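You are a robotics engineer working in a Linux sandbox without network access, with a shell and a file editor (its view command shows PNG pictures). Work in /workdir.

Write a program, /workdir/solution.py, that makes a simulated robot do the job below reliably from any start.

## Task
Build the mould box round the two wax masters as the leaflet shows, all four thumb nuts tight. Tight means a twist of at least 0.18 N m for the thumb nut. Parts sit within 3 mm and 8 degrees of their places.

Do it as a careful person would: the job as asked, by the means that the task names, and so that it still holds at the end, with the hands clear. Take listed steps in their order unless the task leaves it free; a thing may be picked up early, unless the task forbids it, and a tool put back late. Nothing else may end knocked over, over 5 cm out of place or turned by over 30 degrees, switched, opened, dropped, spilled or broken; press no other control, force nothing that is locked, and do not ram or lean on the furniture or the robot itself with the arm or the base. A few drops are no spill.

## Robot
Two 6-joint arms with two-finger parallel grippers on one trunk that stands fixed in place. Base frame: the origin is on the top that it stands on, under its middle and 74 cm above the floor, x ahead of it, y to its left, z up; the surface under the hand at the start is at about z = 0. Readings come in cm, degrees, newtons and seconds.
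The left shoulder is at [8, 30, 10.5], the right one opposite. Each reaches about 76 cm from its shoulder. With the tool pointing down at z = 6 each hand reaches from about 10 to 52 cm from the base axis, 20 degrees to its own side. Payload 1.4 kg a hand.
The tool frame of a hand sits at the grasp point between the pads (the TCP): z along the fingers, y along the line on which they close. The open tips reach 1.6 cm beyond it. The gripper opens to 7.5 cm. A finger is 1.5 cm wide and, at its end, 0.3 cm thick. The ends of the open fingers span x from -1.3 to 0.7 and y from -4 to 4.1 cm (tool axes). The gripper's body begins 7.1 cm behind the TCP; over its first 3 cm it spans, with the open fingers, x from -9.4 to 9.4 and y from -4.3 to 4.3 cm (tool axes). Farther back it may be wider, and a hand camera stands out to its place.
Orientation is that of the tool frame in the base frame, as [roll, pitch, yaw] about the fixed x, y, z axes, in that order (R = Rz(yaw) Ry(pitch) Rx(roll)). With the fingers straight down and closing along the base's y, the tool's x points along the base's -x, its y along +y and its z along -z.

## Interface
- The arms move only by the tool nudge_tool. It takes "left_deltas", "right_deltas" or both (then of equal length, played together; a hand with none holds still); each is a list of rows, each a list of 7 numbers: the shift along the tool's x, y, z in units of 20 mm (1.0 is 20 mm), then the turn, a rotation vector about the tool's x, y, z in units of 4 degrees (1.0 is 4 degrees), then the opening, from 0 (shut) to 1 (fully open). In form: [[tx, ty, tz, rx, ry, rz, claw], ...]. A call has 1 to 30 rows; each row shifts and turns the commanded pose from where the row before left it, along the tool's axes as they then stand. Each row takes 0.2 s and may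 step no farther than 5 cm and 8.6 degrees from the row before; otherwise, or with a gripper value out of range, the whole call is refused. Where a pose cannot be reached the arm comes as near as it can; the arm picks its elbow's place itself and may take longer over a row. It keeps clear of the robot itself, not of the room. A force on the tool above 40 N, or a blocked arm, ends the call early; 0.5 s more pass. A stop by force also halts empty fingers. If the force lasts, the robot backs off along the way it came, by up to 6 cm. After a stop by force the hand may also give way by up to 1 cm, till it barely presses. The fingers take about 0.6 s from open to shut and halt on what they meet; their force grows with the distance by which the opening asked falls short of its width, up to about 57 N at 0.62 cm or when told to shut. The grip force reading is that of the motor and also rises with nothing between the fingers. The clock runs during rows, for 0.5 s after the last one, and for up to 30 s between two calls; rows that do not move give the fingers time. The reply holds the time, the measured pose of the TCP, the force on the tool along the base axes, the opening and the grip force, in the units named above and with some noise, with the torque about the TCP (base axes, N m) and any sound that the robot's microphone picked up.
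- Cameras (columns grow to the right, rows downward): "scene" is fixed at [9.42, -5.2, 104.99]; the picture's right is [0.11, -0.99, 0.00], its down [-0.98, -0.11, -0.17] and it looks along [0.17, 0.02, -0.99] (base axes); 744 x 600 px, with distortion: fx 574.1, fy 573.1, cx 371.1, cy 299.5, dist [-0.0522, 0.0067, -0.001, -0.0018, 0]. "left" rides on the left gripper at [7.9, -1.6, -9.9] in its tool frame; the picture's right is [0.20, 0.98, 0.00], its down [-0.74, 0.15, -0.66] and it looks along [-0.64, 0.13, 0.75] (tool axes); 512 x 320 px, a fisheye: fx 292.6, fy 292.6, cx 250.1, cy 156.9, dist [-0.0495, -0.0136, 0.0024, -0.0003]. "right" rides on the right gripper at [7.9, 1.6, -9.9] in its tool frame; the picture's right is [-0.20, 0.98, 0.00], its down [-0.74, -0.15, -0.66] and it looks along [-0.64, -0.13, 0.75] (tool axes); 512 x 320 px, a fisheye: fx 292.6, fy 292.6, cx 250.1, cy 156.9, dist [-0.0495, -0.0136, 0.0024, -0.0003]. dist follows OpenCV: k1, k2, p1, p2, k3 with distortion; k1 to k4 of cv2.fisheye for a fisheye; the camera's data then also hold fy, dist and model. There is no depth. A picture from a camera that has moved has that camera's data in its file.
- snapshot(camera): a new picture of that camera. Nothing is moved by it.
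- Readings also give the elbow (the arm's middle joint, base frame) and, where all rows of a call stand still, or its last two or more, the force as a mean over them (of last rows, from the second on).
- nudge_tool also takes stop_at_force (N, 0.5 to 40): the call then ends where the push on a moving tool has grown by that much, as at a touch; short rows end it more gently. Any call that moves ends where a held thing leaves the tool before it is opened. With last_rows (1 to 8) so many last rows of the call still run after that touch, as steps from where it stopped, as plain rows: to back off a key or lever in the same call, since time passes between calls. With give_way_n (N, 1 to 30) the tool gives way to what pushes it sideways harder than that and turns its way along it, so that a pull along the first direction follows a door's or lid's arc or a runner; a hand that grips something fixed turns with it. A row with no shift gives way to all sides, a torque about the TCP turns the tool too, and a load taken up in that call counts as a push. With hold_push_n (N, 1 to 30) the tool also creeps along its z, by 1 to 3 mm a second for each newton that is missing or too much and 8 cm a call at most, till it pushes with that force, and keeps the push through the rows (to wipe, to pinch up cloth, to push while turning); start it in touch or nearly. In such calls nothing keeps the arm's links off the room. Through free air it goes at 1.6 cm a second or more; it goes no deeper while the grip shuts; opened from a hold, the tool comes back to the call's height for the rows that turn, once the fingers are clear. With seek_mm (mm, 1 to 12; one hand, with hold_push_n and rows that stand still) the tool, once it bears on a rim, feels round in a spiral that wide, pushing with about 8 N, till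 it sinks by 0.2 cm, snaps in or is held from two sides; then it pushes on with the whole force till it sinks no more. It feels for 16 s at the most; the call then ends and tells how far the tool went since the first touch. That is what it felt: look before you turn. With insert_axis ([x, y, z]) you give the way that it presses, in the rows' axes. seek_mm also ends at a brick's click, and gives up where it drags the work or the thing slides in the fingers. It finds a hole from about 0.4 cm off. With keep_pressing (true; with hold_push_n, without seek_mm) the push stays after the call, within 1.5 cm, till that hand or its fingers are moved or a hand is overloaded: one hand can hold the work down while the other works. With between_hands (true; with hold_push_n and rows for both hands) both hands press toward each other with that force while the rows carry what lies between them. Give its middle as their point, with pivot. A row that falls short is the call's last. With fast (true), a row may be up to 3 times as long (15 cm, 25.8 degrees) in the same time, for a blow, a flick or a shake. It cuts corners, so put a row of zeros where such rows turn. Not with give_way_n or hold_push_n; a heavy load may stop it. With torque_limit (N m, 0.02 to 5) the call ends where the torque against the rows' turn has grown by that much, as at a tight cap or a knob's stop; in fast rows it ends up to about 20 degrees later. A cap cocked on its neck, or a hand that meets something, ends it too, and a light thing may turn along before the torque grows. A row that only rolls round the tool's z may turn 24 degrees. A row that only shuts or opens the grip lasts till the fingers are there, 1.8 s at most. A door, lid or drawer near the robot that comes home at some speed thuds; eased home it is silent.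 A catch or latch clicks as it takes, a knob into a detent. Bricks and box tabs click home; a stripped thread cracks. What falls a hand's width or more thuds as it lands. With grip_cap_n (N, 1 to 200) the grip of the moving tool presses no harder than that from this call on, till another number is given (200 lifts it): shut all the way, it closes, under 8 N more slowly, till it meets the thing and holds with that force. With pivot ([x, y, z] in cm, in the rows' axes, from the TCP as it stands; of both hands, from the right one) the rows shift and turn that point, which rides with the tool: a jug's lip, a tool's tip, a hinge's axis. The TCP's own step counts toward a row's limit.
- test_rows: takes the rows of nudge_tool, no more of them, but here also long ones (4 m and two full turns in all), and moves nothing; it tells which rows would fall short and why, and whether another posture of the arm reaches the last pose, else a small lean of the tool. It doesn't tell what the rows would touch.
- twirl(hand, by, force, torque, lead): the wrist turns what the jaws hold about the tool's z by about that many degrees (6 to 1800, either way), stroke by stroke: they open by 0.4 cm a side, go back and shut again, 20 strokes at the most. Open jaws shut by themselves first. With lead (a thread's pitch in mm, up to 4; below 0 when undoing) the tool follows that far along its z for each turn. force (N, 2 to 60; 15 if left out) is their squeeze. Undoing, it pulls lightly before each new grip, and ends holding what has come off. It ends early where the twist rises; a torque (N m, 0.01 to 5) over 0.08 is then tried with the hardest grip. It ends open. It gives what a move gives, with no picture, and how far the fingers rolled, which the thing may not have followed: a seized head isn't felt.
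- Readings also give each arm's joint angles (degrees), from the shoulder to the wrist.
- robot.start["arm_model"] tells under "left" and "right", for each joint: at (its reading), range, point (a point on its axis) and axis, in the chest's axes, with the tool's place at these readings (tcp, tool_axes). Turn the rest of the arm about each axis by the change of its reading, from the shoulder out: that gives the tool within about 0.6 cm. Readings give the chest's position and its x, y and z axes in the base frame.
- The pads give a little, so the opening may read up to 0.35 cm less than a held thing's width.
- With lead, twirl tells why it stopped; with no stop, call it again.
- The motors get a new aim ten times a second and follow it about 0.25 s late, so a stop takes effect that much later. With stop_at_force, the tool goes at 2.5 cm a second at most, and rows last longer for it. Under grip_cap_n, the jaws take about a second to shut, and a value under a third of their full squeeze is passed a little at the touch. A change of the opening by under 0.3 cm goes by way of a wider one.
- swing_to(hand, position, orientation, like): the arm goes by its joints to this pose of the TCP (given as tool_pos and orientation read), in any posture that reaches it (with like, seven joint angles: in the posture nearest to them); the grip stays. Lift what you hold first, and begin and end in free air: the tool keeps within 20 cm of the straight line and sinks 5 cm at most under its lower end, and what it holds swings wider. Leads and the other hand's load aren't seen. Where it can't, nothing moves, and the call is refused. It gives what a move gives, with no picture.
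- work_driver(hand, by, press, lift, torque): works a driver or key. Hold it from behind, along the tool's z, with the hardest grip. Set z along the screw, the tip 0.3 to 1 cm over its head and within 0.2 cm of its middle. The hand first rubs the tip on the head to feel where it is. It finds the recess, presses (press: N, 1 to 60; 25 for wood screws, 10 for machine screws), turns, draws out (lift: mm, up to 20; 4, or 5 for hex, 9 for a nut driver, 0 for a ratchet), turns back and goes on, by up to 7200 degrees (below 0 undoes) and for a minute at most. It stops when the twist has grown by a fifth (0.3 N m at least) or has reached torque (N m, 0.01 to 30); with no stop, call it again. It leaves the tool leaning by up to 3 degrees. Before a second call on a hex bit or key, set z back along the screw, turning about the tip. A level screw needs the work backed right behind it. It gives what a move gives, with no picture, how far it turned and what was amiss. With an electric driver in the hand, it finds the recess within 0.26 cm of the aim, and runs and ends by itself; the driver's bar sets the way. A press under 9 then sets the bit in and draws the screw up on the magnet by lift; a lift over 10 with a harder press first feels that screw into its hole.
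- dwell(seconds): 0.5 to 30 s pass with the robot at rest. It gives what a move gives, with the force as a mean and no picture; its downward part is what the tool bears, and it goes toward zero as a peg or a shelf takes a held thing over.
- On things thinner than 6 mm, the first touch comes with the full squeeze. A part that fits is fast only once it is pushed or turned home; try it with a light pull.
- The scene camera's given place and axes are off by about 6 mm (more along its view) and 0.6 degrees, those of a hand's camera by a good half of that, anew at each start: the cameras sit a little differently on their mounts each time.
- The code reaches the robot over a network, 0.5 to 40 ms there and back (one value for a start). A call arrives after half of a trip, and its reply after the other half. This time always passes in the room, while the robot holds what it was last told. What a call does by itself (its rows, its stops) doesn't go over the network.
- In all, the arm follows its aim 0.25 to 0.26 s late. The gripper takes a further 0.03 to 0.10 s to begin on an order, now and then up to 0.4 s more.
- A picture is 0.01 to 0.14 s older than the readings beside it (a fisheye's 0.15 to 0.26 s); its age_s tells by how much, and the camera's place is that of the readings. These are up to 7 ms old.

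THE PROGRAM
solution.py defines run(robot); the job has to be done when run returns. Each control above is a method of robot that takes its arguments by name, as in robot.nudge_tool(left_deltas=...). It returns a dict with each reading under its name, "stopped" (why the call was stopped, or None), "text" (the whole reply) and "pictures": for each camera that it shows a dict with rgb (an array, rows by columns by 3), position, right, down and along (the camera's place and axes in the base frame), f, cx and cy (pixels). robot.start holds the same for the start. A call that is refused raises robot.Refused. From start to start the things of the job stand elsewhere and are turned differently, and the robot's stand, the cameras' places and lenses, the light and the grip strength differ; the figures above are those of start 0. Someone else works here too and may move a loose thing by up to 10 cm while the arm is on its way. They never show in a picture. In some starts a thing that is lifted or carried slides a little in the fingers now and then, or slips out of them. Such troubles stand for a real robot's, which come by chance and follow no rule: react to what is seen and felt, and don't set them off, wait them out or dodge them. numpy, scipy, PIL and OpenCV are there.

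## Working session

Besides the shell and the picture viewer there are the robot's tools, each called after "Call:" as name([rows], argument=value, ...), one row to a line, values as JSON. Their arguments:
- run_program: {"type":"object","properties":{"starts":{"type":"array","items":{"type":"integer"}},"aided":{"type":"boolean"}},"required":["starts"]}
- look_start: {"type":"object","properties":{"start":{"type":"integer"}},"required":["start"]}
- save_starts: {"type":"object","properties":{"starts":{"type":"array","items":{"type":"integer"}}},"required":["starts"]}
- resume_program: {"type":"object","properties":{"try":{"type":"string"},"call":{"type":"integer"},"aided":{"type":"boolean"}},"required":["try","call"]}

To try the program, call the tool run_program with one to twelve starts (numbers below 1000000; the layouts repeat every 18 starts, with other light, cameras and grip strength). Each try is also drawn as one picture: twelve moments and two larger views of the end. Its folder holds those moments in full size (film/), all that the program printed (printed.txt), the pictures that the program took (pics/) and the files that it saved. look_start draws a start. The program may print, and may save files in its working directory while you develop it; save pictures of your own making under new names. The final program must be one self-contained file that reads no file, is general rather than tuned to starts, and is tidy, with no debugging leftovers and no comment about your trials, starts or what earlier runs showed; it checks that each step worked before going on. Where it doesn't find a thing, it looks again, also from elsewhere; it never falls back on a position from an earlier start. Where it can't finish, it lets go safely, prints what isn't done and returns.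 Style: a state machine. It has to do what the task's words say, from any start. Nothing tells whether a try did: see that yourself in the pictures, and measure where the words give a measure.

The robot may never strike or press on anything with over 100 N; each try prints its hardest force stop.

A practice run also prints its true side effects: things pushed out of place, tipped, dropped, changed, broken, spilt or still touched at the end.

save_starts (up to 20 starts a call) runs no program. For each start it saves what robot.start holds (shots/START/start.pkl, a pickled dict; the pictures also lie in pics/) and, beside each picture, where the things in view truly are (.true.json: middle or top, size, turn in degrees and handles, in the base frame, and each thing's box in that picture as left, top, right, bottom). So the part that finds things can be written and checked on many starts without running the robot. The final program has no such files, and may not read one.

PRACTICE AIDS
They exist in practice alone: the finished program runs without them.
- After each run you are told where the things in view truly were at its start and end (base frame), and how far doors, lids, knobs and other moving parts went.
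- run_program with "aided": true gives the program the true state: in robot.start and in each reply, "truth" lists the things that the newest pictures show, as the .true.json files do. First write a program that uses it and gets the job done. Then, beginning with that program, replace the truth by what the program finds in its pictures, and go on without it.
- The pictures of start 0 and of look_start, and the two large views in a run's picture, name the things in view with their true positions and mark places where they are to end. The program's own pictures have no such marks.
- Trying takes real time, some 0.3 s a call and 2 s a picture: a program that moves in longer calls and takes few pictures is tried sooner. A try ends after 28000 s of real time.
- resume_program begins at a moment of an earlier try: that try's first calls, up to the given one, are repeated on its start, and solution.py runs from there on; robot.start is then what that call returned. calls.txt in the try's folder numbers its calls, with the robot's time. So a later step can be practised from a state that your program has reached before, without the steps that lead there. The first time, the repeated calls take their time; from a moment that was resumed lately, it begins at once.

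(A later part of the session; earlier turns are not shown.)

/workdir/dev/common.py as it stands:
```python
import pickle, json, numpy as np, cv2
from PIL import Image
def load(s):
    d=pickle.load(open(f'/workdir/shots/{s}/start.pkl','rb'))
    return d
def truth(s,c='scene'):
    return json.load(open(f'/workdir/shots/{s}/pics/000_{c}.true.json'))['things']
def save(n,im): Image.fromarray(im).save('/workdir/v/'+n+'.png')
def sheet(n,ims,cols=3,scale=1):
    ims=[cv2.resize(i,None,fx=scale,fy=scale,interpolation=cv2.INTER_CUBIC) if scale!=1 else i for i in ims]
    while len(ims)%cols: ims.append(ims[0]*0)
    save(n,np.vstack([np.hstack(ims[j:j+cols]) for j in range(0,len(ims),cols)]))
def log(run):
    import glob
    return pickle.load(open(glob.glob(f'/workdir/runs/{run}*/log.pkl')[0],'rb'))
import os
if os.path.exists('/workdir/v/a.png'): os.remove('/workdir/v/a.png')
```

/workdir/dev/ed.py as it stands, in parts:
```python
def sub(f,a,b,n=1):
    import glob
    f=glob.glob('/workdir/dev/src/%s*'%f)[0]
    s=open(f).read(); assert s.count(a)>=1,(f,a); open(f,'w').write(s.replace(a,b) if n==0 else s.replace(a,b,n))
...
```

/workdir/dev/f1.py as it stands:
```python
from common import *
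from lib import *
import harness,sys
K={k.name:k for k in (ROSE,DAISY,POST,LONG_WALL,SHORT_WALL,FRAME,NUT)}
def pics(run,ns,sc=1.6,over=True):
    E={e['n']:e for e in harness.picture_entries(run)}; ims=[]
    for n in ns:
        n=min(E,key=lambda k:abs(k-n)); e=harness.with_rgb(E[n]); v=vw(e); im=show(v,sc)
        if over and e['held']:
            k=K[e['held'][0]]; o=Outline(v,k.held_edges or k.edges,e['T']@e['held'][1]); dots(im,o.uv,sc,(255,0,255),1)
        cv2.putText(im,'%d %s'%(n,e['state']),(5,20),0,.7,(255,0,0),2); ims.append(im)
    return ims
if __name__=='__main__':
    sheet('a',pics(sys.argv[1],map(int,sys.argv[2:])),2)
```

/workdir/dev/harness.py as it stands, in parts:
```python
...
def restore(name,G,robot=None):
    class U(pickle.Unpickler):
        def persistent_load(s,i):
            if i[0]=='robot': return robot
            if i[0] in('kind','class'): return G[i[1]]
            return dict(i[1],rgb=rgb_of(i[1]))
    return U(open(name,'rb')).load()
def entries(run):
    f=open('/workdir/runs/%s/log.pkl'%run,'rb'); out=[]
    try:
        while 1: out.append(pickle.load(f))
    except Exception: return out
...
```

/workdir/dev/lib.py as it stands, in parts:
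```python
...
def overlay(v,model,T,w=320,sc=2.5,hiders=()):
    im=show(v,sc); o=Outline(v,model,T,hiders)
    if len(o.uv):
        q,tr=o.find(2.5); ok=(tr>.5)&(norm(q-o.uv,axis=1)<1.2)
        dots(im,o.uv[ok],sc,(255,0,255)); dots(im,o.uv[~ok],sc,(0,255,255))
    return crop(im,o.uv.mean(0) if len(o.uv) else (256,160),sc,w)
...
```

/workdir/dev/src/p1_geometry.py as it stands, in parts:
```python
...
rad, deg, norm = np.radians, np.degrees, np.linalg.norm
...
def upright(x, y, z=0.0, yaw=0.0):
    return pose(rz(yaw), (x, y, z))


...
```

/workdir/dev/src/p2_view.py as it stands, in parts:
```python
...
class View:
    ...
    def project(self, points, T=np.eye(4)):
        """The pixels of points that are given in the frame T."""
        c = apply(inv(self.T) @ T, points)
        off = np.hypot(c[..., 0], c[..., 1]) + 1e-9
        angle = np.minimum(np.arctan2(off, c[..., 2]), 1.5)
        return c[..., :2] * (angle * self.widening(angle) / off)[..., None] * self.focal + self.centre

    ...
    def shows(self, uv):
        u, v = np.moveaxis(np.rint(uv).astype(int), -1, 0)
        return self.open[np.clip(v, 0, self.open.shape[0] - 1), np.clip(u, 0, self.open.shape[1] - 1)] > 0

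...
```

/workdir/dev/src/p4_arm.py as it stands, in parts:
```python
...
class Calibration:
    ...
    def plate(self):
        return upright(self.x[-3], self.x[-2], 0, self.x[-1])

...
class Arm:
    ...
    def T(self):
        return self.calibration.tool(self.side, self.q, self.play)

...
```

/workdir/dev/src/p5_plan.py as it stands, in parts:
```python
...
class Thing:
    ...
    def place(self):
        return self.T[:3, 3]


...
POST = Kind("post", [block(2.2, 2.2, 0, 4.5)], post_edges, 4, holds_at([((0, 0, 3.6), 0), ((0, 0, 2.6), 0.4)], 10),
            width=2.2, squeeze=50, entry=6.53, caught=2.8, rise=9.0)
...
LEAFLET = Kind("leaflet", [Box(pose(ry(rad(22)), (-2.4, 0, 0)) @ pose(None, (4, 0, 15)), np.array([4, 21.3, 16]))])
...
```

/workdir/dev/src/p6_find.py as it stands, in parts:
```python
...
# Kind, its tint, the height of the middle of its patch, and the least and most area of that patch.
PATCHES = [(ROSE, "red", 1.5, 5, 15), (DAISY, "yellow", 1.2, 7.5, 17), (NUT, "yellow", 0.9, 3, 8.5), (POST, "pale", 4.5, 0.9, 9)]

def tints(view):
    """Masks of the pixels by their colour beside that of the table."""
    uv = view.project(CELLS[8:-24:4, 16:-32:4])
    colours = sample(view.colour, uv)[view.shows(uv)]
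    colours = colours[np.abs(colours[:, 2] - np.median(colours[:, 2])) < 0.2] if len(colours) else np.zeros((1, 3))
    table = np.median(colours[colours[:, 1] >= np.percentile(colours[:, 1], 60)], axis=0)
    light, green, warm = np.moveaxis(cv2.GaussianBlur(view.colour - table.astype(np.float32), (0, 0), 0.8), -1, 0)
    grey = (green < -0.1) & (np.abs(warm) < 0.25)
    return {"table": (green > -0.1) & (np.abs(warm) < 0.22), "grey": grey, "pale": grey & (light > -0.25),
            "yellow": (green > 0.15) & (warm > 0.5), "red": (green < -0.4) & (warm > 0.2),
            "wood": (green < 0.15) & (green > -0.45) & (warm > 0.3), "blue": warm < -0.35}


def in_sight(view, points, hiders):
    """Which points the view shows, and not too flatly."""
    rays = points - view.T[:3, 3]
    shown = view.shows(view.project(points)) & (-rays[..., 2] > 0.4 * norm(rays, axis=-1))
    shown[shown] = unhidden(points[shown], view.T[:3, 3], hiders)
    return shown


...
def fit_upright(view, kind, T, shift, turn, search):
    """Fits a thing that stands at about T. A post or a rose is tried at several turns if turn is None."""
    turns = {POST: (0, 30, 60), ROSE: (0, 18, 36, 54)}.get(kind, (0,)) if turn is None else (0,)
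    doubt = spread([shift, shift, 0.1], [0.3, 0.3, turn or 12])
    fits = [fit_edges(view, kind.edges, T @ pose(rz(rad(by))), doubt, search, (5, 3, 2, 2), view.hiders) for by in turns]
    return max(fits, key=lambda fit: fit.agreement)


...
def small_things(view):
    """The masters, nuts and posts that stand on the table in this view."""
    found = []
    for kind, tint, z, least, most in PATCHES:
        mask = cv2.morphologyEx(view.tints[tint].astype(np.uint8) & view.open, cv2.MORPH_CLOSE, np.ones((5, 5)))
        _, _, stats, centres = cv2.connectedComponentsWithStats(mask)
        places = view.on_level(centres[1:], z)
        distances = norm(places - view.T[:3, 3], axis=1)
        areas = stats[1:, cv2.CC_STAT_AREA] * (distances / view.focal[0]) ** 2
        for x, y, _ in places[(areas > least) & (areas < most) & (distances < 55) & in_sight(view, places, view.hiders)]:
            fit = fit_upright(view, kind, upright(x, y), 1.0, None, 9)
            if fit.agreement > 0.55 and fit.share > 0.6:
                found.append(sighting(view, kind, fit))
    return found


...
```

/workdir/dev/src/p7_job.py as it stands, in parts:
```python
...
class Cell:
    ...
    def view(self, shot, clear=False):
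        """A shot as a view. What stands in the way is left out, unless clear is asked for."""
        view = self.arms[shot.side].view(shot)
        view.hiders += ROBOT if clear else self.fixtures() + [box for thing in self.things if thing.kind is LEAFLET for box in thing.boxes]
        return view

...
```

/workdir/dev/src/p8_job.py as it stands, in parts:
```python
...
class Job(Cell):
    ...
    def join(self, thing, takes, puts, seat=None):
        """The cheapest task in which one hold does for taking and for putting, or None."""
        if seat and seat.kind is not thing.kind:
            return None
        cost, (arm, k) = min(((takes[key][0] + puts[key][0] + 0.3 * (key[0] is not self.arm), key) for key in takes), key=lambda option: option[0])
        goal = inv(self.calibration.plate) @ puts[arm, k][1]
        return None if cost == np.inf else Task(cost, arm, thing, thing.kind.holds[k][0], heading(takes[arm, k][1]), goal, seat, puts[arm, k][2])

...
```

```bash
cd /workdir/dev; cat > h2.py <<'E'
from f1 import *
import glob,lib,time,pickle
def stock(run):
    f=glob.glob('/workdir/runs/%s/ck/*_take_stock'%run)[0]; n=int(os.path.basename(f)[:4])
    f2=[g for g in sorted(glob.glob('/workdir/runs/%s/ck/*'%run)) if g>f][0]
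    j=harness.restore(f,vars(lib)); j2=harness.restore(f2,vars(lib)); j.things=[t for t in j2.things if t.kind is LEAFLET]; j.plate_known=True
    tr={}
    for e in harness.entries(run):
        if e['n']>n: break
        for t in e['r'].get('truth',[]): tr[t['name'],round(t['centre'][0]),round(t['centre'][1])]=t
    return j,list(tr.values())
RUNS=[os.path.basename(r) for r in sorted(glob.glob('/workdir/runs/02[46]_*'))]
NAME={'rose':'rose','daisy':'daisy','post':'post','nut':'nut'}
def check(runs):
  for run in runs:
    j,tr=stock(run); pl=[t for t in tr if 'plate' in t['name']][0]; off=j.calibration.plate[:2,3]-pl['centre'][:2]
    tr=[(k,np.array(t['centre'][:2])+off) for t in tr for k in NAME if k in t['name']]; cnt=[0]*len(tr); bad=[]; t0=time.time()
    for sh in j.shots:
        for s in lib.small_things(j.view(sh)):
            d=[norm(s.place[:2]-p)+99*(k!=s.kind.name) for k,p in tr]; i=np.argmin(d)
            if d[i]<2: cnt[i]+=1
            else: bad.append((s.kind.name,*s.place[:2].round().tolist(),round(d[i],1)))
    print(run,len(j.shots),' '.join('%s%d'%(k[0],c) for (k,p),c in sorted(zip(tr,cnt),key=lambda a:a[0][0])),bad,'%.0fs'%(time.time()-t0),flush=True)
if __name__=='__main__': check(sys.argv[1:] or RUNS)
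E
python3 h2.py
```

```text
024_start1 30 d3 n8 n7 n11 n3 p6 p3 p11 p2 r10 [] 6s
024_start10 31 d2 n10 n9 n8 n5 p7 p2 p9 p8 r8 [('nut', 16.0, -24.0, np.float64(41.9))] 6s
024_start2 30 d3 n6 n4 n7 n3 p6 p3 p10 p4 r6 [] 5s
024_start3 31 d7 n11 n4 n7 n11 p5 p10 p8 p6 r15 [] 6s
024_start4 29 d6 n10 n4 n12 n9 p6 p4 p7 p6 r8 [] 6s
024_start5 31 d3 n10 n10 n9 n11 p8 p8 p4 p3 r5 [] 6s
024_start6 31 d10 n10 n9 n6 n5 p6 p6 p3 p1 r11 [] 6s
024_start8 31 d3 n6 n6 n8 n8 p9 p5 p6 p7 r10 [] 7s
026_start11 32 d6 n5 n8 n4 n7 p4 p7 p9 p3 r12 [] 6s
026_start12 30 d4 n6 n11 n9 n4 p6 p4 p4 p5 r8 [] 6s
026_start13 32 d4 n9 n6 n9 n6 p6 p4 p8 p5 r9 [] 6s
026_start14 30 d5 n6 n8 n5 n9 p8 p9 p6 p4 r10 [] 6s
026_start16 31 d5 n10 n10 n9 n7 p0 p5 p6 p5 r8 [] 5s
026_start17 31 d2 n4 n6 n9 n6 p10 p9 p9 p7 r10 [] 5s
026_start18 31 d3 n5 n3 n11 n10 p6 p6 p3 p4 r8 [] 5s
026_start19 30 d4 n5 n6 n4 n9 p5 p2 p8 p3 r8 [('post', 18.0, -24.0, np.float64(32.0)), ('nut', 11.0, -6.0, np.float64(7.2)), ('nut', 11.0, -8.0, np.float64(6.7))] 5s
026_start24 32 d8 n10 n7 n6 n5 p5 p8 p4 p3 r11 [] 7s
026_start25 32 d3 n4 n7 n11 n2 p6 p10 p3 p10 r7 [('nut', 36.0, -28.0, np.float64(33.8))] 6s
026_start33 31 d8 n7 n7 n4 n8 p12 p6 p5 p3 r9 [] 7s
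026_start9 32 d3 n8 n12 n6 n5 p8 p4 p9 p6 r8 [('nut', 51.0, -21.0, np.float64(44.1))] 6s
```

```bash
cd /workdir/dev; cat ed.py; cat > h3.py <<'E'
from h2 import *
j,tr=stock('026_start16'); pl=[t for t in tr if 'plate' in t['name']][0]; off=j.calibration.plate[:2,3]-pl['centre'][:2]; print(off)
P=np.r_[np.array([52,21.8])+off,0]; ims=[]
for sh in j.shots:
    v=j.view(sh); uv=v.project(P[None]+2.2*Z)[0]
    if v.shows(uv[None])[0] and norm(P-v.T[:3,3])<50:
        f=fit_upright(v,POST,upright(*P[:2]),1.0,None,9)
        u,w=uv.astype(int); L=v.colour[...,0]; bh=cv2.morphologyEx(L,cv2.MORPH_BLACKHAT,np.ones((9,9)))
        print('%.0f ag %.2f sh %.2f'%(norm(P-v.T[:3,3]),f.agreement,f.share),(f.T[:2,3]-P[:2]),in_sight(v,np.array([P+4.5*Z,P+2*Z]),v.hiders),'%.2f'%bh[max(0,w-20):w+20,max(0,u-20):u+20].max(),end=' | ')
        im=np.pad(v.rgb,((50,50),(50,50),(0,0)))[w:w+100,u:u+100]; m=np.pad(np.clip(bh*255,0,255).astype(np.uint8),50)[w:w+100,u:u+100]
        ims.append(cv2.resize(np.hstack([im,np.dstack([m]*3)]),None,fx=1.6,fy=1.6))
sheet('a',ims[:12],4)
E
python3 h3.py
```

```text
def sub(f,a,b,n=1):
    import glob
    f=glob.glob('/workdir/dev/src/%s*'%f)[0]
    s=open(f).read(); assert s.count(a)>=1,(f,a); open(f,'w').write(s.replace(a,b) if n==0 else s.replace(a,b,n))
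def between(f,a,b,new):
    import glob
    f=glob.glob('/workdir/dev/src/%s*'%f)[0]
    s=open(f).read(); i=s.index(a); k=s.index(b,i+1); open(f,'w').write(s[:i]+new+s[k:])
[-0.42  0.2 ]
42 ag 0.59 sh 1.00 [0.31 0.3 ] [ True  True] 0.96 | 32 ag 0.92 sh 1.00 [0.03 0.37] [ True  True] 2.22 | 38 ag 0.67 sh 1.00 [0.22 0.26] [ True  True] 1.21 | 42 ag 0.59 sh 0.82 [-0.45  0.27] [ True  True] 0.58 | 33 ag 0.68 sh 1.00 [0.25 0.51] [ True  True] 1.93 | 38 ag 0.61 sh 1.00 [0.22 0.64] [ True  True] 1.31 | 32 ag 0.64 sh 1.00 [0.29 0.6 ] [ True  True] 1.68 | 49 ag 0.46 sh 1.00 [-0.17  0.33] [False False] 0.20 | 44 ag 0.54 sh 1.00 [-0.27  0.25] [False  True] 0.71 | 42 ag 0.67 sh 1.00 [-0.14  0.21] [ True  True] 0.70 | 43 ag 0.59 sh 1.00 [-0.05  0.31] [False False] 0.68 | 45 ag 0.61 sh 1.00 [-0.08  0.19] [False False] 0.71 | 32 ag 0.72 sh 0.82 [-0.02  0.25] [ True  True] 1.62 | 49 ag 0.46 sh 0.97 [-0.49  0.24] [False False] 0.26 | 42 ag 0.62 sh 1.00 [0.76 0.56] [False False] 0.85 | 47 ag 0.61 sh 0.45 [-0.25  0.22] [False  True] 0.48 | 
```

View /workdir/v/a.png

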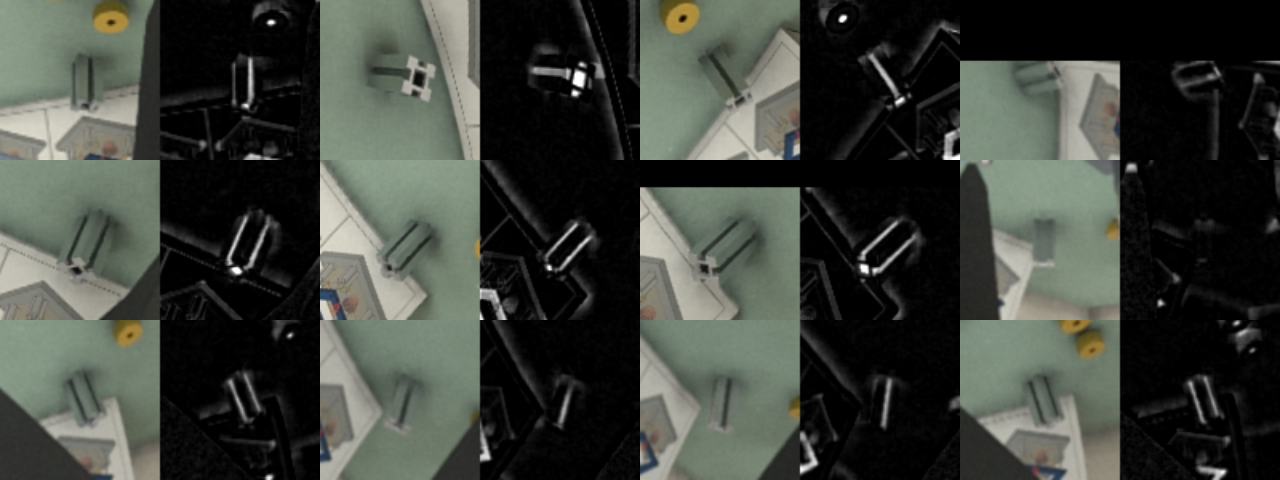

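```bash
cd /workdir/dev; python3 - <<'E'
from ed import *
sub('p6','''(POST, "pale", 4.5, 0.9, 9)]''','''(POST, "pale", 4.5, 0.9, 9),
           (POST, "slit", 3.0, 0.3, 5)]''')
sub('p6','''"blue": warm < -0.35}''','''"blue": warm < -0.35,
            "slit": (cv2.morphologyEx(light, cv2.MORPH_BLACKHAT, np.ones((9, 9))) > 0.45) & (np.abs(warm) < 0.3)}''')
sub('p6','''            fit = fit_upright(view, kind, upright(x, y), 1.0, None, 9)
''','''            if any(norm(thing.place[:2] - (x, y)) < 2 for thing in found):
                continue
            fit = fit_upright(view, kind, upright(x, y), 1.0, None, 12 if tint == "slit" else 9)
''')
sub('../h2'[3:] and 'p6','xxxx','xxxx') if 0 else None
E
cat > h4.py <<'E'
from h2 import *
ims=[]
for run in RUNS:
    j,tr=stock(run); pl=[t for t in tr if 'plate' in t['name']][0]; off=j.calibration.plate[:2,3]-pl['centre'][:2]
    tr=[(k,np.array(t['centre'][:2])+off) for t in tr for k in NAME if k in t['name']]; cnt=[0]*len(tr); t0=time.time(); nb=0
    for sh in j.shots:
        v=j.view(sh)
        for s in lib.small_things(v):
            d=[norm(s.place[:2]-p)+99*(k!=s.kind.name) for k,p in tr]; i=np.argmin(d)
            if d[i]<2: cnt[i]+=1
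            else:
                nb+=1; im=overlay(v,s.kind.edges,s.T,200,2); cv2.putText(im,'%s %s'%(run[4:],s.kind.name),(3,15),0,.5,(255,0,0),1); ims.append(cv2.resize(im,(200,200)))
    print(run[4:],' '.join('%s%d'%(k[0],c) for (k,p),c in sorted(zip(tr,cnt),key=lambda a:a[0][0])),'bad',nb,'%.0fs'%(time.time()-t0),flush=True)
if ims: sheet('a',ims[:35],7)
E
python3 h4.py
```

```text
start1 d3 n8 n7 n11 n3 p9 p3 p13 p2 r10 bad 0 11s
start10 d2 n10 n9 n8 n5 p10 p2 p10 p9 r8 bad 1 13s
start2 d3 n6 n4 n7 n3 p7 p4 p14 p4 r6 bad 0 10s
start3 d7 n11 n4 n7 n11 p7 p11 p11 p9 r15 bad 0 13s
start4 d6 n10 n4 n12 n9 p10 p4 p9 p6 r8 bad 0 12s
start5 d3 n10 n10 n9 n11 p13 p8 p15 p4 r5 bad 0 11s
start6 d10 n10 n9 n6 n5 p9 p9 p8 p8 r11 bad 0 9s
start8 d3 n6 n6 n8 n8 p13 p7 p10 p11 r10 bad 0 12s
start11 d6 n5 n8 n4 n7 p4 p7 p13 p5 r12 bad 0 9s
start12 d4 n6 n11 n9 n4 p7 p5 p4 p5 r8 bad 0 7s
start13 d4 n9 n6 n9 n6 p6 p4 p12 p5 r9 bad 0 10s
start14 d5 n6 n8 n5 n9 p11 p14 p7 p4 r10 bad 0 10s
start16 d5 n10 n10 n9 n7 p10 p7 p6 p5 r8 bad 0 7s
start17 d2 n4 n6 n9 n6 p12 p14 p13 p12 r10 bad 0 9s
start18 d3 n5 n3 n11 n10 p7 p6 p4 p4 r8 bad 0 8s
start19 d4 n5 n6 n4 n9 p9 p2 p11 p3 r8 bad 2 9s
start24 d8 n10 n7 n6 n5 p9 p9 p7 p5 r11 bad 0 11s
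start25 d3 n4 n7 n11 n2 p8 p14 p4 p14 r7 bad 1 8s
start33 d8 n7 n7 n4 n8 p18 p6 p7 p5 r9 bad 0 9s
start9 d3 n8 n12 n6 n5 p13 p8 p10 p6 r8 bad 1 12s
```

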